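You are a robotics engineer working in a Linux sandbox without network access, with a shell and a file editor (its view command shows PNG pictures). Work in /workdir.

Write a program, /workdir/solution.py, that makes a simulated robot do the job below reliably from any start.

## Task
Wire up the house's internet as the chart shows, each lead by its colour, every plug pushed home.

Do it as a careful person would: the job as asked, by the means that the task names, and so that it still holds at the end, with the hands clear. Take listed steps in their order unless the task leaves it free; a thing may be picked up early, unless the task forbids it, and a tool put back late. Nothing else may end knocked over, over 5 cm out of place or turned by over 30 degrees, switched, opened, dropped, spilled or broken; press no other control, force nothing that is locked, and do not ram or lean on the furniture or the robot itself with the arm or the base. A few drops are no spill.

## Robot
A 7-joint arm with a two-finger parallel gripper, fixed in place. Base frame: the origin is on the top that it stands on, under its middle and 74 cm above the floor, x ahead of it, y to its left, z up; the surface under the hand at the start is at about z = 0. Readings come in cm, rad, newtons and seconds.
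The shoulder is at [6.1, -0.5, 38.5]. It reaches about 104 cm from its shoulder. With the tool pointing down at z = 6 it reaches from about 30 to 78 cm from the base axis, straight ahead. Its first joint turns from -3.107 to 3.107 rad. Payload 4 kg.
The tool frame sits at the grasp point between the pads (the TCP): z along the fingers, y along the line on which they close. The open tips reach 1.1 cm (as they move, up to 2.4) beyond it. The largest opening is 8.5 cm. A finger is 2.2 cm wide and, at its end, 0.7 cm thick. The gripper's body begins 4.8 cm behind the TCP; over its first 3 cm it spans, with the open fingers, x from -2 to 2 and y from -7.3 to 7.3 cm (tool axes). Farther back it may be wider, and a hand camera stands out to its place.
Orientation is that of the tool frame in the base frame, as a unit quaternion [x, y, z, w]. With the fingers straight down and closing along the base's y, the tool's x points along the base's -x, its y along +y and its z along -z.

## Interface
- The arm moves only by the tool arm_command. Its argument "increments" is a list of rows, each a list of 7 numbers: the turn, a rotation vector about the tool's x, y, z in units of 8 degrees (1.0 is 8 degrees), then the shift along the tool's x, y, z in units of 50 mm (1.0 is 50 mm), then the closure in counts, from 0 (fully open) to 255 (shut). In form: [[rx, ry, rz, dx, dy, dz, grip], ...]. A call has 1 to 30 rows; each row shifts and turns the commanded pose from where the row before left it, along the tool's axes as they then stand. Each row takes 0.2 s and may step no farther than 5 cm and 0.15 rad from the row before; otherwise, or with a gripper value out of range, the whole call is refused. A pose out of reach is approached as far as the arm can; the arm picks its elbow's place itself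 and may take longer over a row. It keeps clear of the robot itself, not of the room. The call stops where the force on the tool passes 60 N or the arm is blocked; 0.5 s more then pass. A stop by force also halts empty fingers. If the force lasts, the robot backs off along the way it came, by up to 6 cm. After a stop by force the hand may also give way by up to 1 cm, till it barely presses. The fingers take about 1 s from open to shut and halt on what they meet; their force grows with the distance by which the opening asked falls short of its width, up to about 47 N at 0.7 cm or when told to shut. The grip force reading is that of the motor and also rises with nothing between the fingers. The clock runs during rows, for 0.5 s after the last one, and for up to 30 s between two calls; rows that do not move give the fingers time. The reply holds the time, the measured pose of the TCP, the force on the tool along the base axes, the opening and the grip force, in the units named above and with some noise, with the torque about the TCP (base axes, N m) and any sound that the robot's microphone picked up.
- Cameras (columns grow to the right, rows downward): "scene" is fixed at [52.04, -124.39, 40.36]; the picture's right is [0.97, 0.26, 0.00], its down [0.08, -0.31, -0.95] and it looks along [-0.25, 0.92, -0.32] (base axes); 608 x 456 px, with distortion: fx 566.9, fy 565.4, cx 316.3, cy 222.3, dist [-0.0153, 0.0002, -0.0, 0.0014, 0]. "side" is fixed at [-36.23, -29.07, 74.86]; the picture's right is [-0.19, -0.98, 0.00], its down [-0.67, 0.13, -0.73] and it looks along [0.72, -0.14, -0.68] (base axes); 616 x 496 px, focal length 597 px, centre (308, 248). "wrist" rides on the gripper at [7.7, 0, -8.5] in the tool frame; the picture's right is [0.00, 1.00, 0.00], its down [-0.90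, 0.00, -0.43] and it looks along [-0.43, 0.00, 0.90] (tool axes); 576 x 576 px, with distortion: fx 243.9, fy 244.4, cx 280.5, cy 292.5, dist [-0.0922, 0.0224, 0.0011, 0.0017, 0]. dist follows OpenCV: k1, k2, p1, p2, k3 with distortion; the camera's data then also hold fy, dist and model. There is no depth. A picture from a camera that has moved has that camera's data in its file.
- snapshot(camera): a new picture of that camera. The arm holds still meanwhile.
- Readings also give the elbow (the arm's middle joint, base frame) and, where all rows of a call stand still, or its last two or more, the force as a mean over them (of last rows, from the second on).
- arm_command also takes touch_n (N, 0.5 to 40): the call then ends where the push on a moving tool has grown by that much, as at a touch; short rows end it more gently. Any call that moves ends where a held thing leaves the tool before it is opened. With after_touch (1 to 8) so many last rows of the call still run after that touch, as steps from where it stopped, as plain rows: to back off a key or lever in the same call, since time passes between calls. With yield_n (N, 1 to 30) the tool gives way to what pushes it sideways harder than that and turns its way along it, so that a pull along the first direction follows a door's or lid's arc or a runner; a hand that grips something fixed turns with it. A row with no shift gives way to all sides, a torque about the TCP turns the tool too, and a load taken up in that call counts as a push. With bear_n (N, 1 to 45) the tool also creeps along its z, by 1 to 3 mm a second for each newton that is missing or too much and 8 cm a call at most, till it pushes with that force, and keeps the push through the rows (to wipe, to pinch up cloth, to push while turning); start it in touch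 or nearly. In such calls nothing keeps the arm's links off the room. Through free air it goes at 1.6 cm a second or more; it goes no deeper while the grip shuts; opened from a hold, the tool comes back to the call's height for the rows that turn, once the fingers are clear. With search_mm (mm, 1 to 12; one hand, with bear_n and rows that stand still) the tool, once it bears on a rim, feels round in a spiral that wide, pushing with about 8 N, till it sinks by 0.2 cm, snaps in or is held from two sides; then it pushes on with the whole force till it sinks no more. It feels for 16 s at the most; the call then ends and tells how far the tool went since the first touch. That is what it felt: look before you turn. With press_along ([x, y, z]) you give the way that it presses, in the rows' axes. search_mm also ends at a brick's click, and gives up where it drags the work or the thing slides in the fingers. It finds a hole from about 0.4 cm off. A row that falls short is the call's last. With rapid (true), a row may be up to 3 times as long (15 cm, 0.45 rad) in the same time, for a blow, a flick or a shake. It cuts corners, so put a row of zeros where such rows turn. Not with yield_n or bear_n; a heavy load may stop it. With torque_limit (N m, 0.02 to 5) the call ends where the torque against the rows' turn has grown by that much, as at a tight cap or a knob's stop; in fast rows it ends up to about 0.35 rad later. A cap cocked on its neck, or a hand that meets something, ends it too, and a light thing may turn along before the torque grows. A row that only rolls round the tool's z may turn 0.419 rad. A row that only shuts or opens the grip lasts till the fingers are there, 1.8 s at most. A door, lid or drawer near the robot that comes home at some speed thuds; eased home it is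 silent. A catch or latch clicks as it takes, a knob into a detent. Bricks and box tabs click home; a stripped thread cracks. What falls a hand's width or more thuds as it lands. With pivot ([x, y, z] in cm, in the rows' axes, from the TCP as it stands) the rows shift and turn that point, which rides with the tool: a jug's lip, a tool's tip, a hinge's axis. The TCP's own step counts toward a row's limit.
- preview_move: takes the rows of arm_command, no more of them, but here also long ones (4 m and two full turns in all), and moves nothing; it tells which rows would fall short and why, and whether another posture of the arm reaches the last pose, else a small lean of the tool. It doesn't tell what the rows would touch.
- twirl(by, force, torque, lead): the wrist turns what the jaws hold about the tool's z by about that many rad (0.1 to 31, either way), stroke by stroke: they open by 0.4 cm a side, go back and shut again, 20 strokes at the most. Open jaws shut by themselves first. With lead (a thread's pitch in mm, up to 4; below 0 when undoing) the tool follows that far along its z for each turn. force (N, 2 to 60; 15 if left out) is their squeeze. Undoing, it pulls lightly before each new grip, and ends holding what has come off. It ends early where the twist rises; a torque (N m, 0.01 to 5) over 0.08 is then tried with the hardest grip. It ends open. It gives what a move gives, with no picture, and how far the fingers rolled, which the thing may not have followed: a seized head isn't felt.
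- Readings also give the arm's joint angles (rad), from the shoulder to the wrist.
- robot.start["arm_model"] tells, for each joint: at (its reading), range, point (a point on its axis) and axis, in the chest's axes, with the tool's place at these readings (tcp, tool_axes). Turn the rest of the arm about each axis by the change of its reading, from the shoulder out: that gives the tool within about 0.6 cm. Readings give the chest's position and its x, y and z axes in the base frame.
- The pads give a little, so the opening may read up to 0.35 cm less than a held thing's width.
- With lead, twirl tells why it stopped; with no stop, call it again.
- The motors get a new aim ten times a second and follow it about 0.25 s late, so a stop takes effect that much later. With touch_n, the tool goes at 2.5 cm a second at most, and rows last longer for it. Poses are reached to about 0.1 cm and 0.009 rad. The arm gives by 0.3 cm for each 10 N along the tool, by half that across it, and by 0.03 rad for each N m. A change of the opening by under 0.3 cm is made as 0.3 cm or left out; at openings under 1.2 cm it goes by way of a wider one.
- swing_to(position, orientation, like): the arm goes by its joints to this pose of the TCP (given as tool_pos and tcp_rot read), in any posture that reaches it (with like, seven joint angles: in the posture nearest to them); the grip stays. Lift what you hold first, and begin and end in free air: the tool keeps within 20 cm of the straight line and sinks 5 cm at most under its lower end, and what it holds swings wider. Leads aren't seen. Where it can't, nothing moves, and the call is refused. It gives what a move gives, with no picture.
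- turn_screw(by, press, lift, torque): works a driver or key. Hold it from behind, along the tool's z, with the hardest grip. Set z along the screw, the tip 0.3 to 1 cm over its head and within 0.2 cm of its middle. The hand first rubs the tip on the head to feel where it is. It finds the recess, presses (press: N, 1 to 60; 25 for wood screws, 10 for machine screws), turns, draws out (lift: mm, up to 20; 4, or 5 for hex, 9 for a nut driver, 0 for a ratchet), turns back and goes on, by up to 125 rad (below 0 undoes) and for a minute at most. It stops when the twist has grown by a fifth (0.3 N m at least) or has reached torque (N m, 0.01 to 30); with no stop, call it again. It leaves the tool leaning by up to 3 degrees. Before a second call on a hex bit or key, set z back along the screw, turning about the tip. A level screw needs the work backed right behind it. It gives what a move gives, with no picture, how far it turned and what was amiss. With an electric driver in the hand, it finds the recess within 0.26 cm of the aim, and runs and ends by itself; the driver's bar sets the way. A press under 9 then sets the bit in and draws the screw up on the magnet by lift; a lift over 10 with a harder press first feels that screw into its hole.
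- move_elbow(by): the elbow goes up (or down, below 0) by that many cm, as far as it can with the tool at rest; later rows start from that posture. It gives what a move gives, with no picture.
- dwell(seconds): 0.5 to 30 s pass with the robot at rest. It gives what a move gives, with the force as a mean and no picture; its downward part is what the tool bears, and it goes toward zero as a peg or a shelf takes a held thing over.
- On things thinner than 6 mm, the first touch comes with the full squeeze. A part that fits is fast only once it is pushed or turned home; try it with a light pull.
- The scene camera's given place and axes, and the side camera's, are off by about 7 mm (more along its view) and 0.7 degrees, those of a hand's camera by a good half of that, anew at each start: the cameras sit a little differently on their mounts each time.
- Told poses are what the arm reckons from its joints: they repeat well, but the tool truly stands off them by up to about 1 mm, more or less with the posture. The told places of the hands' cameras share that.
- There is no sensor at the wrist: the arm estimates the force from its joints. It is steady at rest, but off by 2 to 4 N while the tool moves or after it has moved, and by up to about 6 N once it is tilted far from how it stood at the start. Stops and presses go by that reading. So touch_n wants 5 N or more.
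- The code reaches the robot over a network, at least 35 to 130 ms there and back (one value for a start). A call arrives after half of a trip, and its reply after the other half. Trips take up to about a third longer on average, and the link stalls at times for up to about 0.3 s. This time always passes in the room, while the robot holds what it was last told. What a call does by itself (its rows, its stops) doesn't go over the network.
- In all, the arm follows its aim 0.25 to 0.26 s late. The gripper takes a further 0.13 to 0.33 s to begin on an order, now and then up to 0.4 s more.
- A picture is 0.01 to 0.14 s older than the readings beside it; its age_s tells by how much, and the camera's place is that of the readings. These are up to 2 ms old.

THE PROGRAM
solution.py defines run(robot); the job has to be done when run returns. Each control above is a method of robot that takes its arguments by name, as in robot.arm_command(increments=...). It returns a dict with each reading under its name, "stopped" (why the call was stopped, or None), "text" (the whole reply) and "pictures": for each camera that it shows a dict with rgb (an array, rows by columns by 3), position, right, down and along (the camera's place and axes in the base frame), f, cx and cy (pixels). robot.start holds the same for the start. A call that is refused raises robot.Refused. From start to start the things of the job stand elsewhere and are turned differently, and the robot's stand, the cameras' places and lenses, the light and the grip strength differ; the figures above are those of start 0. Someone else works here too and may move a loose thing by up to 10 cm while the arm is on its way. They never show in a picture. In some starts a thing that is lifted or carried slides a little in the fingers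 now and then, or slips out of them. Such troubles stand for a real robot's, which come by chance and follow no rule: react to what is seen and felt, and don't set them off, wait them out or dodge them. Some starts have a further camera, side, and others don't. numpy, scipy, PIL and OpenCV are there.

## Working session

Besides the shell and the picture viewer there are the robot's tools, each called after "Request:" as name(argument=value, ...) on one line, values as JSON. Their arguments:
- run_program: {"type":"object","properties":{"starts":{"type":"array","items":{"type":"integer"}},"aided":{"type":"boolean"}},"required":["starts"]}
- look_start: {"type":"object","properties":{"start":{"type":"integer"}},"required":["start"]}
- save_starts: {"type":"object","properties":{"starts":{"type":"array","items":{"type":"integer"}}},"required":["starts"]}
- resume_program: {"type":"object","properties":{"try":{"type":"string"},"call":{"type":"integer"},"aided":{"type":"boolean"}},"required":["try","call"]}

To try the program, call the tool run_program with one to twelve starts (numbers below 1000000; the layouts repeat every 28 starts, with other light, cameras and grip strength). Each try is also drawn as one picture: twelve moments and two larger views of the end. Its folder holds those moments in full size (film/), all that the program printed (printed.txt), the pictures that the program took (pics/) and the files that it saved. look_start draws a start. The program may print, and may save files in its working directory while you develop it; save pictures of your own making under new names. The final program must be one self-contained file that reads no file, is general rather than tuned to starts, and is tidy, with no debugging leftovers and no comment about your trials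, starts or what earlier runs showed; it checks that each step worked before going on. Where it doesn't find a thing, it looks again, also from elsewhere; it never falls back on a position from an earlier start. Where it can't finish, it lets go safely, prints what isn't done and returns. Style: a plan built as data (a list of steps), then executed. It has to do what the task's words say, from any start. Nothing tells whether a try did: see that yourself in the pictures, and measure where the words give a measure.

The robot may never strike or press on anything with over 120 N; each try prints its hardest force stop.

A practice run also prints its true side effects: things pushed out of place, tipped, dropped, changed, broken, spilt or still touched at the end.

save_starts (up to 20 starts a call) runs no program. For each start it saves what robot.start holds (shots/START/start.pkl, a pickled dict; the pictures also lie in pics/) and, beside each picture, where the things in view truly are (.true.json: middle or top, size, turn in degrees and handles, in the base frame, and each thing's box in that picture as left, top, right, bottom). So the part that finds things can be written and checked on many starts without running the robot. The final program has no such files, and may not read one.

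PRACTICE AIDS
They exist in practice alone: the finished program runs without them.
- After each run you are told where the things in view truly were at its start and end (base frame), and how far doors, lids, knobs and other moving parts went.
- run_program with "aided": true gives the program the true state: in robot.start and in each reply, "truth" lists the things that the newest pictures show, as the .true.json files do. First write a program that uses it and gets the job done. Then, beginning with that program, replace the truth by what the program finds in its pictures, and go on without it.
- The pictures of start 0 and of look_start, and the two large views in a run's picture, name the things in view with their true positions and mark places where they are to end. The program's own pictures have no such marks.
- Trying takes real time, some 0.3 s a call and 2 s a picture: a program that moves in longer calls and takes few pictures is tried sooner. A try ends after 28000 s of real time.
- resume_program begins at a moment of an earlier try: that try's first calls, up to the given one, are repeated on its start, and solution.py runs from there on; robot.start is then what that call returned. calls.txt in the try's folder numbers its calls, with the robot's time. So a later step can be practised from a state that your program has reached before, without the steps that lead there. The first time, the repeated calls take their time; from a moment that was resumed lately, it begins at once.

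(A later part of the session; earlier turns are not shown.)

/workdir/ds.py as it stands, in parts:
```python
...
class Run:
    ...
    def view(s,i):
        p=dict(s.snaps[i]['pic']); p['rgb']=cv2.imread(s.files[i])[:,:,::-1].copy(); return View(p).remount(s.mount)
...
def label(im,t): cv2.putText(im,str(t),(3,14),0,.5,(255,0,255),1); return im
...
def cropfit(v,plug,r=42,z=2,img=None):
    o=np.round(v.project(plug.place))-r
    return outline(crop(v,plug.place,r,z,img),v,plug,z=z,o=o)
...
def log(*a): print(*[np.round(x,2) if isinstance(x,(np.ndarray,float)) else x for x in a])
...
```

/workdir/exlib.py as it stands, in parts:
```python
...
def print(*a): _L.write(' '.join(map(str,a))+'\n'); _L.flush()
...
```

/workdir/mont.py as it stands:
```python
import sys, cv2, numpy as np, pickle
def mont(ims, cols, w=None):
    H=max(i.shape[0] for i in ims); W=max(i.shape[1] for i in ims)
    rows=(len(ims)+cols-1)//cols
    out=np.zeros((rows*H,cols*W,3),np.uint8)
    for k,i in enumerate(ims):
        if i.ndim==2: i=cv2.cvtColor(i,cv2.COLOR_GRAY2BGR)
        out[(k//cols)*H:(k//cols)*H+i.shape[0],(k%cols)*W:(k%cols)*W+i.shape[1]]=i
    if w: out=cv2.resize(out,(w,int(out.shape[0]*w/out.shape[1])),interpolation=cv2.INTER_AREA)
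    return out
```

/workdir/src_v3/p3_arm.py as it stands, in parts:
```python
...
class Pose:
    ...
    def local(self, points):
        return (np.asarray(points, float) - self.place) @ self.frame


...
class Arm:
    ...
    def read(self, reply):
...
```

```bash
cd /workdir && cat ds.py | head -60; cat dev_head.py; grep -n "" runs/030_start563/calls.txt | sed -n '376,404p' | cut -c1-220
```

```text
import pickle,glob,os,sys,json,time
from mont import mont
exec(''.join(open(f).read() for f in sorted(glob.glob('src/p[0-9]*.py'))))
class Run:
    def __init__(s,d):
        s.d=d=sorted(glob.glob('runs/'+d))[-1] if not d.startswith('runs') else d
        s.rec=pickle.load(open(d+'/rec.pkl','rb')); s.notes=s.rec['notes']; s.snaps=s.rec['snaps']
        s.files=[f for f in sorted(glob.glob(d+'/pics/*.png'),key=lambda f:int(os.path.basename(f).split('_')[0])) if not os.path.basename(f).startswith('000')]
        st=[n for n in s.notes if n['kind']=='site']
        s.mount=np.zeros(6)
        if st:
            s.mount=st[0]['mount']; s.site=Site({k:Front(BOXES[k],*v) for k,v in st[0]['fronts'].items()})
    def view(s,i):
        p=dict(s.snaps[i]['pic']); p['rgb']=cv2.imread(s.files[i])[:,:,::-1].copy(); return View(p).remount(s.mount)
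    def of(s,kind): return [n for n in s.notes if n['kind']==kind]
def crop(v,c,r=45,z=2,img=None):
    x,y=np.round(v.project(c)).astype(int); im=v.rgb[:,:,::-1] if img is None else img
    im=cv2.copyMakeBorder(np.ascontiguousarray(im),300,300,300,300,0)
    return cv2.resize(im[y+300-r:y+300+r,x+300-r:x+300+r],None,fx=z,fy=z,interpolation=cv2.INTER_CUBIC)
def label(im,t): cv2.putText(im,str(t),(3,14),0,.5,(255,0,255),1); return im
def _sight(r,i):
    s=r.snaps[i]; hand=Pose(np.array(s['tool'][0],float),Rotation.from_quat(s['tool'][1]).as_matrix())
    return Sight(r.view(i),hand,s['width'],r.site)
Run.sight=_sight
PAL={'yellow':(0,220,240),'green':(0,200,0),'red':(0,0,255),'blue':(255,80,0),'grey':(200,200,200)}
def painted(s):
    im=sum(s.colour[c][...,None]*np.array(PAL[c]) for c in COLOURS)+s.fingers[...,None]*np.array([60,0,60])+s.devices[...,None]*np.array([0,40,40])
    return np.clip(im,0,255).astype(np.uint8)
def outline(im,v,plug,col=(255,0,255),z=1,o=(0,0)):
    for sh in (BODY_SHAPE,BOOT_SHAPE,NOSE_SHAPE):
        p=((v.project(plug.points(sh))-o+.5)*z-.5); cv2.polylines(im,[cv2.convexHull((p*16).astype(np.int32))],True,col,1,cv2.LINE_AA,4)
    return im
def cropfit(v,plug,r=42,z=2,img=None):
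    o=np.round(v.project(plug.place))-r
    return outline(crop(v,plug.place,r,z,img),v,plug,z=z,o=o)
def ypr(p): return np.round(Rotation.from_matrix(p.frame).as_euler('ZYX',degrees=True),1)
def log(*a): print(*[np.round(x,2) if isinstance(x,(np.ndarray,float)) else x for x in a])
def note(*a,**k): pass
def trace(*a,**k): pass
# ---- development harness
import pickle as _pk, time as _tm
_LOG = open('log.txt', 'w'); _REC = {'snaps': [], 'notes': [], 'calls': [], 'trace': []}
def _fmt(a): return ' '.join(str(np.round(x, 2).tolist()) if isinstance(x, (np.ndarray, float, np.floating)) else str(x) for x in a)
def log(*a):
    _LOG.write(_fmt(a) + '\n'); _LOG.flush()
def trace(*a): _REC['trace'].append((len(_REC['snaps']), _fmt(a)))
def note(kind, **kw):
    _REC['notes'].append(dict(kind=kind, snap=len(_REC['snaps']), **kw))
_KEYS = ('t','tool_pos','tcp_rot','force','mean force','wrist_torque','width','finger_force','joint angles','elbow','chest position','chest axes',"joints allow a turn about the tool's z of",'stops so far')
class Spy:
    def __init__(s, r, drop_side=False):
        s._r = r; s.start = dict(r.start); s.Refused = r.Refused; s.truth = r.start.get('truth'); s.n = 0; s.last = r.start; s.seen = set()
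        if drop_side: s.start['pictures'] = {k: v for k, v in r.start['pictures'].items() if k != 'side'}
    def __getattr__(s, name):
        f = getattr(s._r, name)
        def g(**kw):
            s.n += 1
            rep = f(**kw)
            if name == 'snapshot':
                s.truth = rep.get('truth')
                _REC['snaps'].append(dict(call=s.n, truth=s.truth, cam=kw['camera'], tool=(s.last['tool_pos'], s.last['tcp_rot']), width=s.last['width'], pic={k: v for k, v in rep['pictures'][kw['camera']].items() if k != 'rgb'}))
            elif name != 'preview_move':
                s.last = rep
                _REC['calls'].append((s.n, name, rep['t'], rep['tool_pos'], rep['tcp_rot'], rep['force'], rep['width'], rep['joint angles'], rep['elbow'], rep['stopped']))
                ex = []
                for l in rep['text'].split('\n'):
                    if l.split(':')[0] in _KEYS or (('hardest' in l or 'leant' in l) and l in s.seen): continue
                    s.seen.add(l); ex.append(l.replace('the force on the tool changed by as much as was asked', 'touch').split('; the commanded')[0][:130])
                if ex: log('    [%d %s]' % (s.n, name[:4]), ' | '.join(ex))
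            elif 'would fall short' in rep: _REC['trace'].append((len(_REC['snaps']), 'preview ' + str(rep['would fall short'])[:300]))
            return rep
        return g
def dump(): _pk.dump(_REC, open('rec.pkl', 'wb'))
def fr_state(site, arm): return dict(fronts={k: (f.foot, f.yaw) for k, f in site.fronts.items()}, mount=arm.mount)

def vs_truth(job, colour, plug):
    ts = [t for t in (job.robot.truth or []) if t['name'] == colour + ' plug']
    if not ts: return ''
    t = min(ts, key=lambda t: np.linalg.norm(t['centre'] - plug.place))
    d = plug.local(t['centre']) - [0.06, 0, 0]; dy = (t['yaw'] + 90 - yaw_of(plug.frame[:, 0]) + 90) % 180 - 90
    if np.abs(d).max() < 0.15 and abs(dy) < 3.5: return 'ok'
    return 'TRUE d=%s yaw%+.0f tilt%d' % (np.round(d, 2).tolist(), dy, t['tilt'])
def dev_held(job, colour):
    job.arm.look(); v = vs_truth(job, colour, job.arm.pose @ job.held)
    if v not in ('ok', ''): log('  held', v)
376:376 471.8 s arm_command
377:377 472.6 s arm_command
378:378 473.4 s arm_command
379:379 474.6 s arm_command
380:380 475.7 s arm_command
381:381 477.2 s arm_command
382:382 478.0 s arm_command
383:383 479.2 s arm_command
384:384 480.4 s arm_command
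385:385 481.6 s arm_command
386:386 483.1 s arm_command
387:387 483.3 s preview_move
388:388 485.5 s arm_command
389:389 485.6 s snapshot
390:390 485.8 s preview_move
391:391 487.6 s arm_command
392:392 487.7 s snapshot
393:393 489.7 s arm_command
394:394 490.6 s arm_command
395:395 490.7 s snapshot
396:396 494.1 s arm_command
397:397 495.5 s arm_command
398:398 496.2 s arm_command
399:399 497.1 s arm_command
400:400 498.4 s arm_command
401:401 499.8 s arm_command
402:402 501.0 s arm_command
403:403 502.6 s arm_command
404:404 502.7 s preview_move
```

```bash
cd /workdir && cat src/p5_leads.py
```

```text
# ------------------------------------------------------------------ seeing the leads

# Tints as log(red / green) and log(blue / green) beside the table's wood.  Each is a line
# through its looks in glare, in plain light, in the table's glow and at a blurred edge.
TINTS = {"wood": [(-0.11, 0.19), (0.03, -0.07), (-0.15, -0.02)],
         "grey": [(-0.28, 0.50), (-0.24, 0.41)],
         "blue": [(-0.45, 0.72), (-0.80, 1.05)],
         "green": [(-0.55, 0.12), (-1.00, -0.08), (-0.60, -0.40), (-0.60, -0.05)],
         "red": [(0.45, 0.35), (0.90, 0.25), (0.65, 0.00)],
         "yellow": [(-0.20, -0.38), (-0.05, -1.20), (0.02, -0.65)]}
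PALE_YELLOW = [(-0.20, -0.10), (-0.12, -0.30)]        # only where it is as bright as the wood


def block(rear, front, width, height):
    return np.array([(x, y * width / 2, z * height / 2)
                     for x in (rear, front) for y in (-1, 1) for z in (-1, 1)])


def ring(x, width):
    angles = np.radians(np.arange(0, 360, 30))
    return np.c_[np.full(12, x), width / 2 * np.cos(angles), width / 2 * np.sin(angles)]


BODY_SHAPE = block(BODY_REAR, BODY_FRONT, PLUG_WIDTH - 0.06, PLUG_HEIGHT - 0.06)
NOSE_SHAPE = block(BODY_FRONT, NOSE_END, 1.17, 0.8)
BOOT_SHAPE = np.r_[ring(BODY_REAR, BOOT_WIDTH + 0.05), ring(BOOT_END, 0.66)]
STAND_SHAPE = np.array([(x, y, z) for x in (-14, 16) for y in (-13, 25) for z in (0, 10)], float)
STUB_SHAPE = np.r_[ring(BOOT_END, CABLE_WIDTH), ring(BOOT_END - 1.0, CABLE_WIDTH)]


def tint_of(view):
    red, green, blue = cv2.split(np.log(cv2.GaussianBlur(view.rgb.astype(np.float32), (0, 0), 0.6) + 6))
    return np.dstack([red - green, blue - green]), np.exp(np.maximum(red, green))


def distance_to_line(points, line):
    line, distances = np.array(line, np.float32), []
    for start, span in zip(line, np.diff(line, axis=0)):
        share = np.clip((points - start) @ span / (span @ span), 0, 1)
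        distances.append(np.linalg.norm(points - start - share[..., None] * span, axis=-1))
    return np.min(distances, axis=0)


def hull_mask(view, points):
    mask = np.zeros(view.rgb.shape[:2], np.uint8)
    ahead = points[(points - view.place) @ view.axes[:, 2] > 1.0]
    if len(ahead) > 2:
        cv2.fillConvexPoly(mask, cv2.convexHull(view.project(ahead).round().astype(np.int32)), 1)
    return mask > 0


def finger_shapes(opening):
    """Convex pieces of the two fingers, in the tool frame."""
    outline = hand_outline(opening)
    pieces = []
    for side in (-1, 1):
        own = outline[(outline[:, 1] * side > 0) & (np.abs(outline[:, 0]) < 2)]
        pad = np.array([(x, side * opening / 2, z) for x in (-1.1, 1.1) for z in (TIP, -2.0)])
        pieces.append(np.r_[own, pad])
    return pieces


class Sight:
    """A hand's picture sorted by colour."""

    def __init__(self, view, hand, opening, site):
        self.view = view
        tint, light = tint_of(view)
        if site.wood is None:
            table = site.pose.points(plane_grid(0, heading(0), heading(90), range(-25, 40), range(-25, -2)))
            site.wood = np.nanmedian(view.sample(np.dstack([tint, light]), table, np.nan), axis=(0, 1))
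        tint = tint - site.wood[:2]
        distances = {name: distance_to_line(tint, line) for name, line in TINTS.items()}
        dull = view.rgb[..., 1] < 0.92 * site.wood[2]
        distances["yellow"] = np.minimum(distances["yellow"], distance_to_line(tint, PALE_YELLOW) + dull)
        nearest = np.argmin(list(distances.values()), axis=0)
        masks = {name: nearest == i for i, name in enumerate(TINTS)}
        fingers = np.any([hull_mask(view, hand.points(piece)) for piece in finger_shapes(opening)], axis=0)
        devices = np.any([hull_mask(view, shape) for shape in site.device_shapes()], axis=0)
        rim = ndimage.binary_dilation(masks["blue"], iterations=2)
        pale = devices | hull_mask(view, STAND_SHAPE) | (cv2.blur(view.rgb[..., 1], (3, 3)) > 238)
        masks["grey"] &= ~rim & ~pale & (light > 0.17 * site.wood[2])

        def soft(mask):
            return cv2.GaussianBlur(mask.astype(np.float32), (0, 0), 0.7)

        self.colour = {name: soft(masks[name] & ~fingers) for name in COLOURS}
        self.fingers, self.devices, self.pale = soft(fingers), soft(devices), soft(pale)

    def others(self, colour):
        """Where the other bright leads show."""
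        return np.clip(sum(self.colour[name] for name in COLOURS if name not in (colour, "grey")), 0, 1)

    def hidden(self, colour):
        """Where something else may lie over a lead of this colour, or look like it."""
        return np.clip(self.others(colour) + self.fingers + (self.pale if colour == "grey" else 0), 0, 1)

    def at(self, image, points, outside=0.0):
        points = np.asarray(points)
        flat = points.reshape(-1, 3)
        padded = np.resize(flat, (-(-len(flat) // 256), 256, 3))
        return self.view.sample(image, padded, outside).ravel()[:len(flat)].reshape(points.shape[:-1])


def plug_pattern(yaw, cell):
    """Weights on a patch of the table: positive where a plug with its cable shows, negative round it."""
    steps = np.arange(-round(5 / cell), round(5 / cell) + 1) * cell
    x, y, _ = np.moveaxis(plane_grid(0, heading(0), heading(90), steps, steps) @ level_frame(yaw), -1, 0)

    def share(rear, front, inner, outer):
        area = (x > rear) & (x < front) & (np.abs(y) >= inner) & (np.abs(y) < outer)
        return area / area.sum()

    pattern = (0.55 * share(BODY_REAR + 0.1, BODY_FRONT - 0.1, 0.3, 0.75)
               + 0.15 * share(BOOT_END, BODY_FRONT, 0, 0.3) + 0.3 * share(-4.4, BOOT_END, 0, 0.25)
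               - 0.5 * share(-1.5, 2.5, 1.3, 2.0) - 0.4 * share(-3.6, -2.0, 0.7, 1.3)
               - 0.3 * share(2.9, 4.0, 0, 0.8))
    return pattern.astype(np.float32)


def spot_plugs(sights, site, colour, seated):
    """Loose plugs of one colour on the table, the likeliest first: (score, pose)."""
    cell = 0.2
    along, inward = np.arange(-50, 56, cell), np.arange(-38, 9, cell)
    grid = site.pose.points(plane_grid(0.85 * UP, heading(0), heading(90), along, inward))
    shown, weight = 0.0, 1e-3
    for sight in sights:
        hidden = np.maximum(sight.hidden(colour), sight.devices)
        for plug in seated:
            hidden = np.maximum(hidden, hull_mask(sight.view, plug.points(block(-3.0, NOSE_END, 2.2, 2.0))))
        trust = (1 - sight.view.sample(hidden, grid, 1.0)) / np.linalg.norm(grid - sight.view.place, axis=2) ** 3
        shown = shown + 3e4 * trust * sight.view.sample(sight.colour[colour], grid)
        weight = weight + 3e4 * trust
    shown = (shown / weight).astype(np.float32)
    yaws = np.arange(0, 360, 10)
    scores = np.array([cv2.filter2D(shown, -1, plug_pattern(yaw, cell)) for yaw in yaws])
    best, found = scores.max(axis=0), []
    best[site.clearance(grid) < 0.5] = 0
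    if colour == "grey":
        best[inward > 0] = 0        # the devices' brackets look like grey plugs
    while len(found) < 4 and best.max() > 0.3:
        row, column = np.unravel_index(best.argmax(), best.shape)
        frame = site.pose.frame @ level_frame(yaws[scores[:, row, column].argmax()])
        plug = Pose(np.r_[grid[row, column, :2], PLUG_HEIGHT / 2], frame)
        found.append((float(best[row, column]), plug))
        x, y, _ = np.moveaxis(plug.local(grid), -1, 0)
        best[(np.abs(x) < 3.5) & (np.abs(y) < 1.5)] = 0
    return found


def depth_inside(view, shape, pixels):
    """How many pixels deep these pixels lie in the outline of a convex shape."""
    corners = view.project(shape)
    corners = corners[cv2.convexHull(corners.astype(np.float32), returnPoints=False)[:, 0]]
    edges = np.roll(corners, -1, axis=0) - corners
    normals = np.c_[-edges[:, 1], edges[:, 0]] / (np.linalg.norm(edges, axis=1, keepdims=True) + 1e-9)
    return (pixels @ normals.T - (corners * normals).sum(axis=1)).min(axis=1)


def fit_plug(sights, colour, guess, slack):
    """The plug's pose whose outline fits the pictures, and the share of its body that shows there.

    slack tells how far it may be from the guess along and about its own axes.
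    """
    slack = np.asarray(slack, float)

    def pose_of(x):
        return guess @ Pose(x[:3], Rotation.from_rotvec(np.radians(x[3:6])).as_matrix())

    def patches_round(plug, margin):
        patches = []
        for sight in sights:
            around = plug.points(block(BOOT_END - 0.9, NOSE_END + margin, 1.6 + 2 * margin, 1.4 + margin))
            rows, columns = np.nonzero(hull_mask(sight.view, around))
            own = sight.colour[colour][rows, columns]
            metal = np.maximum(own, sight.colour["grey"][rows, columns])
            patches.append((sight.view, np.c_[columns, rows], own, metal, 1 - sight.hidden(colour)[rows, columns],
                            1 - sight.pale[rows, columns]))
        return patches

    def layers(view, plug, pixels, swell, blur):
        return [0.5 + 0.5 * np.tanh((depth_inside(view, plug.points(shape), pixels) + swell) / blur)
                for shape in (BODY_SHAPE, BOOT_SHAPE, STUB_SHAPE, NOSE_SHAPE)]

    def errors(x, patches, blur):
        plug, parts = pose_of(x), [2 * x[:6] / slack, [2 * x[6] / 0.4]]
        for view, pixels, own, metal, known, plain in patches:
            body, boot, stub, nose = layers(view, plug, pixels, x[6], blur)
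            painted = np.maximum(np.maximum(body, boot), stub)
            nose = nose * (1 - painted)
            parts.append(known * (painted - own) * (1 - nose if colour == "grey" else 1))
            parts.append(0.4 * known * plain * (painted + nose - metal))
        return np.concatenate(parts)

    x = np.zeros(7)
    for margin, blur in ((1.2, 3.0), (0.6, 1.0)):
        patches = patches_round(pose_of(x), margin)
        x = least_squares(errors, x, args=(patches, blur), x_scale=[0.1] * 3 + [2.0] * 3 + [0.5],
                          ftol=1e-4, max_nfev=25).x
    plug, shared, either = pose_of(x), 0.0, 1e-6
    for view, pixels, own, _, known, _ in patches:
        body, boot, stub, nose = layers(view, plug, pixels, x[6], 1.0)
        painted = np.maximum(np.maximum(body, boot), stub)
        known = known * (1 - nose * (1 - painted))
        shared += (known * np.minimum(painted, own)).sum()
        either += (known * np.maximum(painted, own)).sum()
    return plug, shared / either


def top_edges():
    """The edges round the upper face of the body and of the nose, in halves."""
    def halves(*corners):
        return [(start + (end - start) * a, start + (end - start) * b)
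                for start, end in zip(np.array(corners), np.array(corners[1:]))
                for a, b in ((0.1, 0.5), (0.5, 0.9))]

    y, z = PLUG_WIDTH / 2 - 0.04, PLUG_HEIGHT / 2 - 0.03
    rear, front = BODY_REAR + 0.04, BODY_FRONT - 0.03
    body = halves((rear, y, z), (front, y, z), (front, -y, z), (rear, -y, z), (rear, y, z))
    nose = halves((1.7, 0.57, 0.38), (2.5, 0.57, 0.38), (2.5, -0.57, 0.38), (1.7, -0.57, 0.38))
    return np.array(body + nose)


def sharpen_plug(sights, colour, guess, slack):
    """Refine a plug's pose on the sharp edges of its upper faces."""
    edges, slack = top_edges(), np.asarray(slack, float)
    steps = np.arange(-5, 5.01, 0.25)
    layers = [(sight, np.sqrt(sight.view.rgb.astype(np.float32)), sight.others(colour)) for sight in sights]

    def pose_of(x):
        return guess @ Pose(x[:3], Rotation.from_rotvec(np.radians(x[3:6])).as_matrix())

    def edge_marks(sight, image, covered, plug, spread):
        ends = sight.view.project(plug.points(edges))
        normals = unit(ends[:, 1] - ends[:, 0])[:, ::-1] * [1, -1]
        line = ends[:, :1] + (ends[:, 1:] - ends[:, :1]) * np.linspace(0, 1, 8)[:, None]
        grid = (line[:, :, None] + steps[:, None] * normals[:, None, None]).astype(np.float32)
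        grid = grid.reshape(-1, len(steps), 2)
        profiles = cv2.remap(image, grid, None, cv2.INTER_CUBIC).reshape(len(edges), 8, len(steps), 3)
        slope = ndimage.gaussian_filter1d(profiles.mean(axis=1), 2.0, axis=1, order=1)
        strength = np.linalg.norm(slope, axis=2) * 4
        best = np.argmax(strength * np.exp(-0.5 * (steps / spread) ** 2), axis=1)
        for _ in range(4):
            near = np.clip(best[:, None] + [-1, 0, 1], 0, len(steps) - 1)
            best = near[np.arange(len(edges)), np.take_along_axis(strength, near, 1).argmax(axis=1)]
        weights = np.clip(strength[np.arange(len(edges)), best] / 0.8, 0, 1)
        weights *= 1 - sight.at(covered, plug.points(edges.mean(axis=1)), 1.0)
        return sight.view, ends.mean(axis=1) + steps[best, None] * normals, normals, weights

    def errors(x, marks):
        middles = pose_of(x).points(edges.mean(axis=1))
        return np.concatenate([0.3 * x / slack, *[
            weights * ((view.project(middles) - pixels) * normals).sum(axis=1)
            for view, pixels, normals, weights in marks]])

    x = np.zeros(6)
    for spread in (2.5, 1.5, 1.0):
        marks = [edge_marks(*layer, pose_of(x), spread) for layer in layers]
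        x = least_squares(errors, x, args=(marks,), loss="cauchy", f_scale=0.5, x_scale=slack).x
    return pose_of(x)


def top_fit(sight, colour, seat, gaps):
    """How well the ends and the colour of a plug's top fit a picture, if it stands out by these gaps."""
    image = cv2.GaussianBlur(np.sqrt(sight.view.rgb.astype(np.float32)), (0, 0), 0.7)
    way = unit(np.diff(sight.view.project(seat.points([[0, 0, 0], [1, 0, 0]])), axis=0)[0])
    slope = np.linalg.norm(cv2.Sobel(image, -1, 1, 0, scale=way[0] / 8)
                           + cv2.Sobel(image, -1, 0, 1, scale=way[1] / 8), axis=2)

    def mean_at(values, xs):
        top = np.array([(x, y, PLUG_HEIGHT / 2 - 0.03) for x in xs for y in (-0.3, -0.1, 0.1, 0.3)])
        return sight.at(values, seat.points(top - gaps[:, None, None] * [1, 0, 0])).mean(axis=1)

    rear, front = (np.tanh(mean_at(slope, [x]) / 0.6) for x in (BODY_REAR + 0.04, BODY_FRONT - 0.03))
    own = np.maximum(sight.colour[colour], sight.pale) if colour == "grey" else sight.colour[colour]
    beyond = 0.0 if colour == "grey" else mean_at(own, [BODY_FRONT + 0.2, BODY_FRONT + 0.4])
    return rear + front + 2 * mean_at(own, np.linspace(BODY_REAR, BODY_FRONT - 0.2, 6)) - beyond


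def seat_gap(sights, colour, seat):
    """How far a plug stands out from being home in its socket, or None if it is not there."""
    gaps = np.arange(-0.1, 1.3, 0.04)
    fits = [top_fit(sight, colour, seat, gaps) for sight in sights]
    gap = gaps[np.argmax(np.mean(fits, axis=0) - 0.1 * np.abs(gaps))]
    spine = seat.points([(x - gap, 0, 0.2) for x in np.linspace(BOOT_END - 0.5, BODY_FRONT - 0.5, 20)])
    own = np.array([sight.at(sight.colour[colour], spine) for sight in sights])
    known = 1 - np.array([sight.at(sight.hidden(colour), spine, 1.0) for sight in sights])
    return float(gap) if (own * known).sum() > (0.6 if colour == "grey" else 0.4) * known.sum() else None


def trace_cable(sights, colour, plug, length=16.0, step=0.5):
    """Points along a plug's cable from its boot on, as far as the pictures show it."""
    images = [(sight, np.maximum(cv2.GaussianBlur(sight.colour[colour], (0, 0), 1.2),
                                 0.45 * sight.hidden(colour))) for sight in sights]
    bends = np.array([(side, up) for side in np.linspace(-0.24, 0.24, 7) for up in (-0.1, 0.0, 0.1)])
    offsets = lattice([0.0], np.linspace(-0.6, 0.6, 7), np.linspace(-0.6, 0.6, 3))
    paths = plug.points(offsets + [BOOT_END, 0, 0])[:, None]
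    ways = np.tile(-plug.frame[:, 0], (len(paths), 1))
    totals, marks = -2.0 * np.sum(offsets ** 2, axis=1), np.zeros((len(paths), 0))
    for _ in range(round(length / step)):
        sides = unit(np.cross(UP, ways))
        onward = unit(ways[:, None] + bends[:, :1] * sides[:, None] + bends[:, 1:] * UP).reshape(-1, 3)
        parent = np.repeat(np.arange(len(ways)), len(bends))
        ends = paths[parent, -1] + step * onward
        ends[:, 2] = np.clip(ends[:, 2], CABLE_WIDTH / 2, 9.0)
        onward = unit(ends - paths[parent, -1])
        shown = np.average([sight.at(image, ends, 0.45) for sight, image in images], axis=0,
                           weights=[np.linalg.norm(ends - sight.view.place, axis=1) ** -4 for sight in sights])
        scores = totals[parent] + shown - 2.5 * np.sum((onward - ways[parent]) ** 2, axis=1)
        order = np.argsort(-scores)
        _, distinct = np.unique(np.c_[ends * 8, onward * 8][order].round(), axis=0, return_index=True)
        kept = order[np.sort(distinct)[:120]]
        paths = np.concatenate([paths[parent[kept]], ends[kept, None]], axis=1)
        ways, totals, marks = onward[kept], scores[kept], np.c_[marks[parent[kept]], shown[kept]]
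    return paths[0, :np.argmax(np.cumsum(np.r_[0, marks[0] - 0.55])) + 1]
```

```bash
cd /workdir && cat > /tmp/v1.py <<'E'
from ds import *
r=Run('030_start563')
for i in range(68,75): print(i,r.snaps[i]['call'])
seat=r.site.seat(('rooms','106'))
ims=[label(cropfit(r.view(i),seat,60,3),'%d call %d'%(i,r.snaps[i]['call'])) for i in (63,70,71,72,73)]
cv2.imwrite('tmp/a.png',mont(ims,3))
for n,t in r.rec['trace']:
    if 63<=n<=72 and t.startswith('push'): print(n,t)
E
PYTHONPATH=. python /tmp/v1.py
```

```text
Traceback (most recent call last):
  File "/tmp/v1.py", line 1, in <module>
    from ds import *
  File "/workdir/ds.py", line 2, in <module>
    from mont import mont
  File "/workdir/mont.py", line 1, in <module>
    import sys, cv2, numpy as np, pickle
ModuleNotFoundError: No module named 'cv2'
```

View /workdir/tmp/a.png

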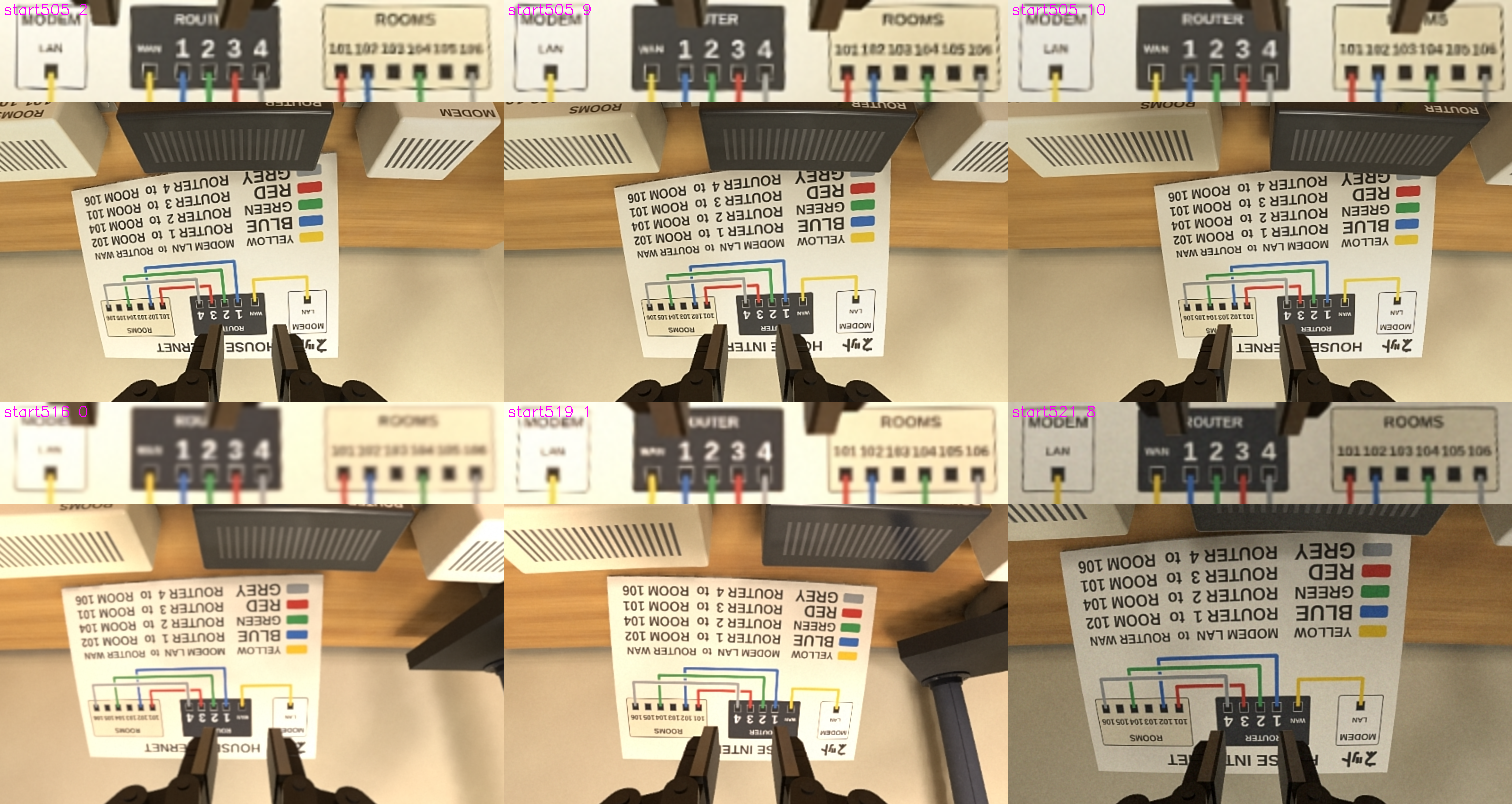

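```bash
cd /workdir && echo $PYTHONPATH && PYTHONPATH=.:$PYTHONPATH python /tmp/v1.py
```

```text
68 366
69 370
70 374
71 389
72 392
73 395
74 406
64 push -0.11 [-1.13, 0.85, -0.3] 0.83
64 push 0.15 [-4.17, 0.34, -0.4] 0.83
64 push 0.14 [-9.19, -1.16, -0.7] 0.83
64 push 0.14 [-13.01, -1.03, -1.1] 0.83
64 push -0.16 [-0.21, 0.64, 0.1] 0.83
64 push 0.12 [-3.89, -0.65, -1.1] 0.83
64 push 0.13 [-7.57, 0.19, -0.7] 0.83
64 push 0.13 [-11.45, -0.32, -0.7] 0.83
64 push -0.12 [-1.49, 0.07, 0.0] 0.83
64 push -0.11 [-6.01, 0.76, 1.0] 0.83
64 push -0.12 [-9.96, -1.8, 0.0] 0.83
64 push -0.12 [-13.43, -2.3, -0.3] 0.83
64 push -0.12 [-1.84, -0.15, 0.0] 0.83
64 push 0.03 [-6.15, 0.33, 1.6] 0.81
64 push 0.04 [-10.39, -0.39, 1.7] 0.81
64 push -0.19 [-0.42, -0.43, -0.6] 0.81
64 push -0.19 [-4.38, -0.3, -0.2] 0.81
64 push -0.2 [-8.34, -0.17, -0.4] 0.81
64 push -0.2 [-11.6, 0.67, 0.1] 0.81
64 push -0.18 [-3.53, -0.72, 1.6] 0.81
64 push -0.18 [-8.48, -2.43, 2.1] 0.81
64 push -0.2 [-11.8, -2.23, 1.7] 0.81
64 push -0.21 [-2.9, 0.2, -0.4] 0.81
64 push -0.21 [-6.93, 0.83, -0.2] 0.81
64 push -0.21 [-11.88, 0.53, -0.3] 0.81
71 push -0.04 [0.14, 0.28, 0.6] 0.88
71 push 0.32 [-2.4, -0.71, 1.1] 0.83
71 push 0.7 [-3.81, -1.99, -0.2] 0.0
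```

View /workdir/tmp/a.png

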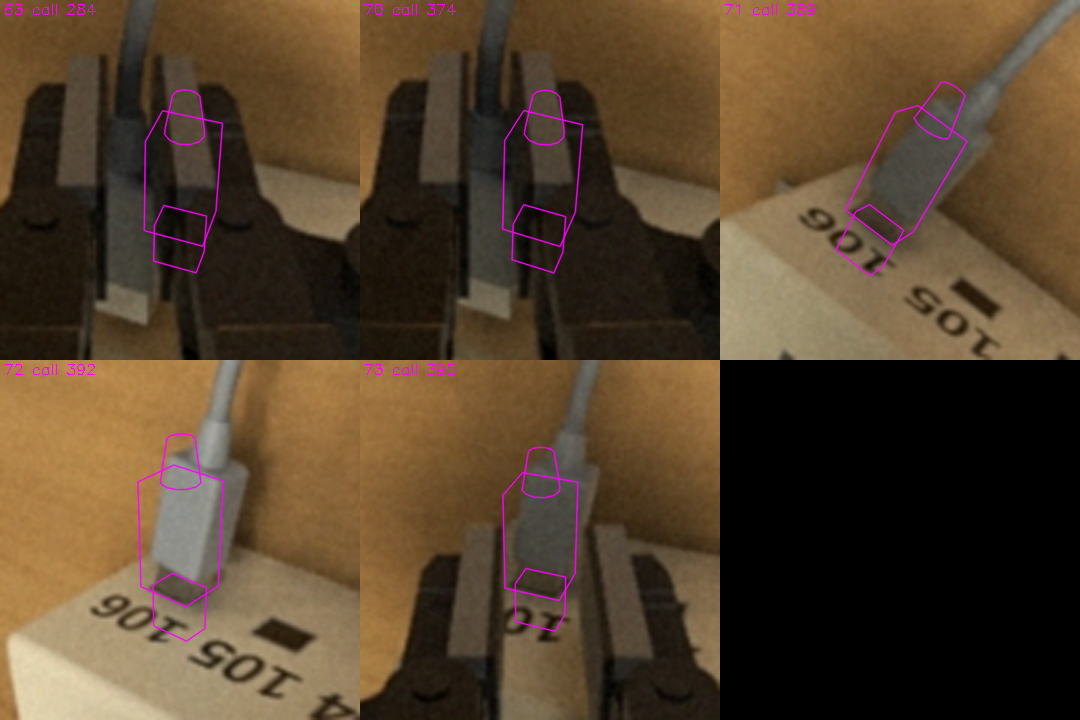

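```bash
cd /workdir && cat > /tmp/v1.py <<'E'
from ds import *
r=Run('030_start563')
idx=[209,210,211,212,213,214,215,216]
ims=[label(cv2.resize(r.view(i).rgb[:,:,::-1].copy(),(380,380),interpolation=cv2.INTER_AREA),'%d call %d'%(i,r.snaps[i]['call'])) for i in idx]
cv2.imwrite('tmp/a.png',mont(ims,4))
for c in r.rec['calls']:
    if 1055<=c[0]<=1085: print(c[0],c[1],c[2],r.site.pose.local(np.array(c[3])).round(1),np.round(c[5]),c[6],c[9])
for i in range(205,226):
    print(i,r.snaps[i]['call'],[r.site.pose.local(np.array(t['centre'])).round(1).tolist() for t in r.snaps[i]['truth'] if t['name']=='grey plug'])
E
python /tmp/v1.py
```

```text
1055 arm_command 1330.8 [ 23.3 -10.    9.3] [ 1. -0.  0.] 2.76 None
1058 arm_command 1336.0 [ 23.2 -11.9   9.3] [ 1.  0. -2.] 1.56 None
1059 arm_command 1336.8 [ 23.2 -11.9   9.2] [-0. -1. -2.] 1.56 None
1060 arm_command 1338.3 [ 23.3 -11.9   9.4] [-0. -0. -1.] 1.56 None
1061 arm_command 1339.4 [ 23.2 -12.    9.3] [ 0. -0. -0.] 1.56 None
1063 arm_command 1342.8 [ 23.9 -11.5   3.7] [ 2. -0.  0.] 1.56 None
1064 arm_command 1344.2 [ 23.9 -11.6   3.8] [ 0. -0. -1.] 0.36 None
1065 arm_command 1350.8 [ 16.1 -22.9   4.3] [ 3.  3. -0.] 0.39 None
1066 arm_command 1352.0 [ 16.1 -23.    3.5] [1. 4. 5.] 0.39 None
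1067 arm_command 1352.7 [ 16.2 -23.1   3.5] [2. 3. 1.] 0.39 None
1068 arm_command 1354.1 [ 16.1 -23.2   3.6] [ 1.  1. -1.] 2.6 None
1069 arm_command 1355.3 [ 15.8 -23.5   7.5] [ 1.  1. -2.] 2.6 None
1070 arm_command 1356.9 [ 15.9 -23.5  11. ] [ 3.  1. -1.] 2.6 None
1072 arm_command 1362.8 [-12.6  -1.2  12.2] [ 0. -2. -1.] 2.6 None
1075 arm_command 1365.9 [-22.4   0.2  16. ] [ 1. -3. -2.] 2.6 None
1078 arm_command 1369.2 [-0. -1. 12.] [-1.  2.  0.] 2.6 None
1081 arm_command 1372.8 [-8.  -1.1 12. ] [-0. -2. -1.] 2.6 None
1084 arm_command 1376.8 [ 9.5 -2.3 12.2] [-1.  2. -0.] 2.6 None
205 1044 [[7.1, -1.2, 3.5], [26.9, -10.1, 1.2]]
206 1047 [[7.1, -1.2, 3.5], [26.9, -10.1, 1.2]]
207 1050 [[7.1, -1.2, 3.5], [26.9, -10.1, 1.2]]
208 1053 [[7.1, -1.2, 3.5], [26.9, -10.1, 1.2]]
209 1056 [[7.1, -1.2, 3.5], [26.9, -10.1, 1.2]]
210 1062 [[7.1, -1.2, 3.5], [26.9, -10.1, 1.2]]
211 1073 [[7.1, -1.2, 3.5], [-14.0, -3.1, 9.1]]
212 1076 [[7.1, -1.2, 3.5], [-22.2, 1.0, 12.3]]
213 1079 [[7.1, -1.2, 3.5], [-13.5, 1.4, 1.3]]
214 1082 [[7.1, -1.2, 3.5], [-13.5, 1.4, 1.3]]
215 1085 [[7.1, -1.2, 3.5], [-13.5, 1.4, 1.3]]
216 1088 [[7.1, -1.2, 3.5], [-13.5, 1.4, 1.3]]
217 1091 [[7.1, -1.2, 3.5], [-13.5, 1.4, 1.3]]
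218 1094 [[7.1, -1.2, 3.5], [-13.5, 1.4, 1.3]]
219 1097 [[7.1, -1.2, 3.5], [-13.5, 1.4, 1.3]]
220 1100 [[7.1, -1.2, 3.5], [-13.5, 1.4, 1.3]]
221 1103 [[7.1, -1.2, 3.5], [-13.5, 1.4, 1.3]]
222 1106 [[7.1, -1.2, 3.5], [-13.5, 1.4, 1.3]]
223 1109 [[7.1, -1.2, 3.5], [-13.5, 1.4, 1.3]]
224 1112 [[7.1, -1.2, 3.5], [-13.5, 1.4, 1.3]]
225 1115 [[7.1, -1.2, 3.5], [-13.5, 1.4, 1.3]]
```

View /workdir/tmp/a.png

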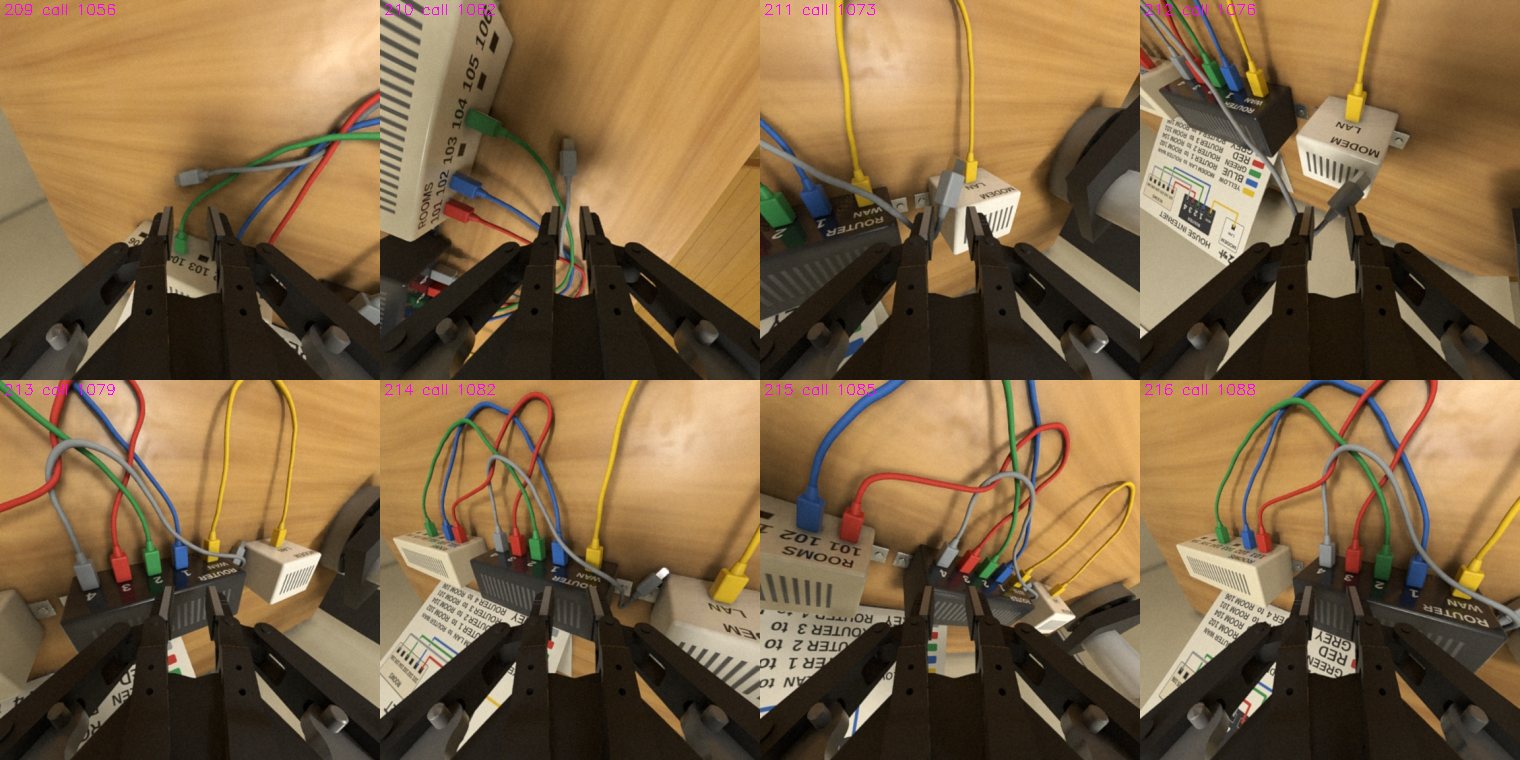

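```bash
cd /workdir && grep -c thud runs/02[2-8]_*/log.txt runs/030_*/log.txt | grep -v ':0' ; cat > /tmp/v2.py <<'E'
from ds import *
import re
tot=0
for d in sorted(glob.glob('runs/028_*')+glob.glob('runs/030_*')+glob.glob('runs/022_*')):
    r=Run(d); t=open(d+'/log.txt').read()
    thuds=[int(m.group(1)) for m in re.finditer(r'\[(\d+) \w+\][^\n]*thud',t)]
    hi=[]
    for i,s in enumerate(r.snaps):
        for x in s['truth'] or []:
            if 'plug' in x['name'] and x['centre'][2]>5.5 and s['width']>1.9: hi.append((i,s['call'],x['name'][:5],round(x['centre'][2],1)))
    if thuds or hi: print(d,thuds,hi)
E
python /tmp/v2.py
```

```text
runs/022_start14/log.txt:1
runs/030_start563/log.txt:1
runs/022_start14 [692] []
runs/022_start21 [] [(189, 914, 'blue ', 6.1), (190, 917, 'blue ', 6.1), (191, 920, 'blue ', 6.1), (192, 923, 'blue ', 6.1), (193, 926, 'blue ', 6.1), (194, 929, 'blue ', 6.1), (195, 932, 'blue ', 6.1), (196, 935, 'blue ', 6.1), (197, 938, 'blue ', 6.1), (198, 941, 'blue ', 6.1), (199, 944, 'blue ', 6.1), (200, 947, 'blue ', 6.1), (201, 955, 'blue ', 6.1), (202, 958, 'blue ', 6.1), (203, 961, 'blue ', 6.1), (204, 964, 'blue ', 6.1), (205, 967, 'blue ', 6.1), (206, 970, 'blue ', 6.1), (207, 973, 'blue ', 6.1), (208, 976, 'blue ', 6.1), (209, 979, 'blue ', 6.1), (210, 982, 'blue ', 6.1), (211, 985, 'blue ', 6.1), (212, 988, 'blue ', 6.1), (213, 996, 'blue ', 6.1), (214, 999, 'blue ', 6.1), (215, 1002, 'blue ', 6.1), (216, 1005, 'blue ', 6.1), (217, 1008, 'blue ', 6.1), (218, 1011, 'blue ', 6.1), (219, 1014, 'blue ', 6.1), (220, 1017, 'blue ', 6.1), (221, 1020, 'blue ', 6.1), (222, 1023, 'blue ', 6.1), (223, 1026, 'blue ', 6.1), (224, 1029, 'blue ', 6.1), (225, 1037, 'blue ', 6.1), (226, 1040, 'blue ', 6.1), (227, 1043, 'blue ', 6.1), (228, 1046, 'blue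 ', 6.1), (229, 1049, 'blue ', 6.1), (230, 1052, 'blue ', 6.1), (231, 1055, 'blue ', 6.1), (232, 1058, 'blue ', 6.1), (233, 1061, 'blue ', 6.1), (234, 1064, 'blue ', 6.1), (235, 1067, 'blue ', 6.1), (236, 1070, 'blue ', 6.1), (237, 1078, 'blue ', 6.1), (238, 1081, 'blue ', 6.1), (239, 1084, 'blue ', 6.1), (240, 1087, 'blue ', 6.1), (241, 1090, 'blue ', 6.1), (242, 1093, 'blue ', 6.1), (243, 1096, 'blue ', 6.1), (244, 1099, 'blue ', 6.1), (245, 1102, 'blue ', 6.1), (246, 1105, 'blue ', 6.1), (247, 1108, 'blue ', 6.1), (248, 1111, 'blue ', 6.1), (249, 1119, 'blue ', 6.1), (250, 1122, 'blue ', 6.1), (251, 1125, 'blue ', 6.1), (252, 1128, 'blue ', 6.1), (253, 1131, 'blue ', 6.1), (254, 1134, 'blue ', 6.1), (255, 1151, 'blue ', 6.1), (256, 1154, 'blue ', 6.1), (257, 1157, 'blue ', 6.1), (258, 1160, 'blue ', 6.1), (259, 1163, 'blue ', 6.1), (260, 1168, 'blue ', 6.1), (261, 1180, 'blue ', 6.1), (262, 1183, 'blue ', 6.1), (263, 1186, 'blue ', 6.1), (264, 1189, 'blue ', 6.1), (265, 1192, 'blue ', 6.1)]
runs/030_start563 [715] [(134, 713, 'yello', 19.4), (211, 1073, 'grey ', 9.0), (212, 1076, 'grey ', 12.2)]
```

```bash
cd /workdir && cat > /tmp/v1.py <<'E'
from ds import *
r=Run('030_start563')
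idx=[131,133,134,135]
ims=[label(cv2.resize(r.view(i).rgb[:,:,::-1].copy(),(380,380),interpolation=cv2.INTER_AREA),'%d call %d'%(i,r.snaps[i]['call'])) for i in idx]
for c in r.rec['calls']:
    if 698<=c[0]<=716: print(c[0],c[1],c[2],r.site.pose.local(np.array(c[3])).round(1),np.round(c[5]),c[6],c[9])
r=Run('022_start14')
k=[i for i,s in enumerate(r.snaps) if s['call']<692][-1]
ims+=[label(cv2.resize(r.view(i).rgb[:,:,::-1].copy(),(380,380),interpolation=cv2.INTER_AREA),'%d call %d'%(i,r.snaps[i]['call'])) for i in (k-1,k,k+1,k+2)]
for c in r.rec['calls']:
    if 680<=c[0]<=694: print(c[0],c[1],c[2],r.site.pose.local(np.array(c[3])).round(1),np.round(c[5]),c[6],c[9])
cv2.imwrite('tmp/a.png',mont(ims,4))
E
python /tmp/v1.py
```

```text
698 arm_command 879.8 [-10.3 -10.4   8.6] [-1.  0. -2.] 2.44 None
699 arm_command 880.6 [-10.2 -10.4   8.5] [-0.  0. -1.] 2.44 None
701 arm_command 883.8 [ -9.6 -10.6   3. ] [-0.  0.  0.] 2.44 None
702 arm_command 885.2 [ -9.6 -10.6   3. ] [-0.  0.  0.] 1.61 None
703 arm_command 886.8 [-11.5 -10.    3.2] [ 2. -2. -2.] 1.61 None
705 arm_command 898.1 [ 8.9 -9.2  8.2] [-2.  2. -2.] 1.61 None
706 arm_command 900.9 [ 9.1 -9.1  3.2] [-1.  2.  2.] 1.61 None
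707 arm_command 901.7 [ 9.1 -9.1  3.3] [-1.  2.  2.] 1.61 None
708 arm_command 903.0 [ 9.1 -9.1  3.1] [-0.  1.  1.] 3.8 None
709 arm_command 904.8 [ 9.2 -9.1  7.6] [ 0.  1. -1.] 3.8 None
710 arm_command 906.4 [ 9.2 -9.1 11.1] [-0.  0. -2.] 3.8 None
712 arm_command 909.3 [-11.  -13.5  25.5] [ 4.  1. -9.] 2.76 None
715 arm_command 911.6 [  2.1 -13.9  26.1] [-1.  0. -1.] 2.81 None
680 arm_command 872.0 [-11.4 -12.3   8.7] [ 1.  1. -0.] 1.8 None
681 arm_command 872.8 [-11.5 -12.3   8.8] [1. 1. 0.] 1.84 None
682 arm_command 873.5 [-11.4 -12.3   8.8] [0. 1. 1.] 1.84 None
683 arm_command 876.5 [-11.3 -12.3   3.2] [ 1. -0.  1.] 1.8 None
684 arm_command 877.9 [-11.3 -12.3   3.3] [ 1. -1.  1.] 0.36 None
685 arm_command 883.6 [-21.  -17.6   4.4] [ 1. -0. -0.] 0.36 None
686 arm_command 885.0 [-21.  -17.6   3. ] [-0.  1.  1.] 0.36 None
687 arm_command 885.7 [-21.  -17.6   3. ] [1. 1. 1.] 0.36 None
688 arm_command 887.1 [-21.  -17.6   3. ] [1. 1. 0.] 2.64 None
689 arm_command 888.9 [-21.  -17.7   7.5] [-1.  0. -1.] 2.64 None
690 arm_command 890.4 [-21.  -17.7  11.1] [ 1.  0. -1.] 2.64 None
692 arm_command 894.7 [-11.  -13.6  25.8] [ 0.  2. -1.] 2.64 None
```

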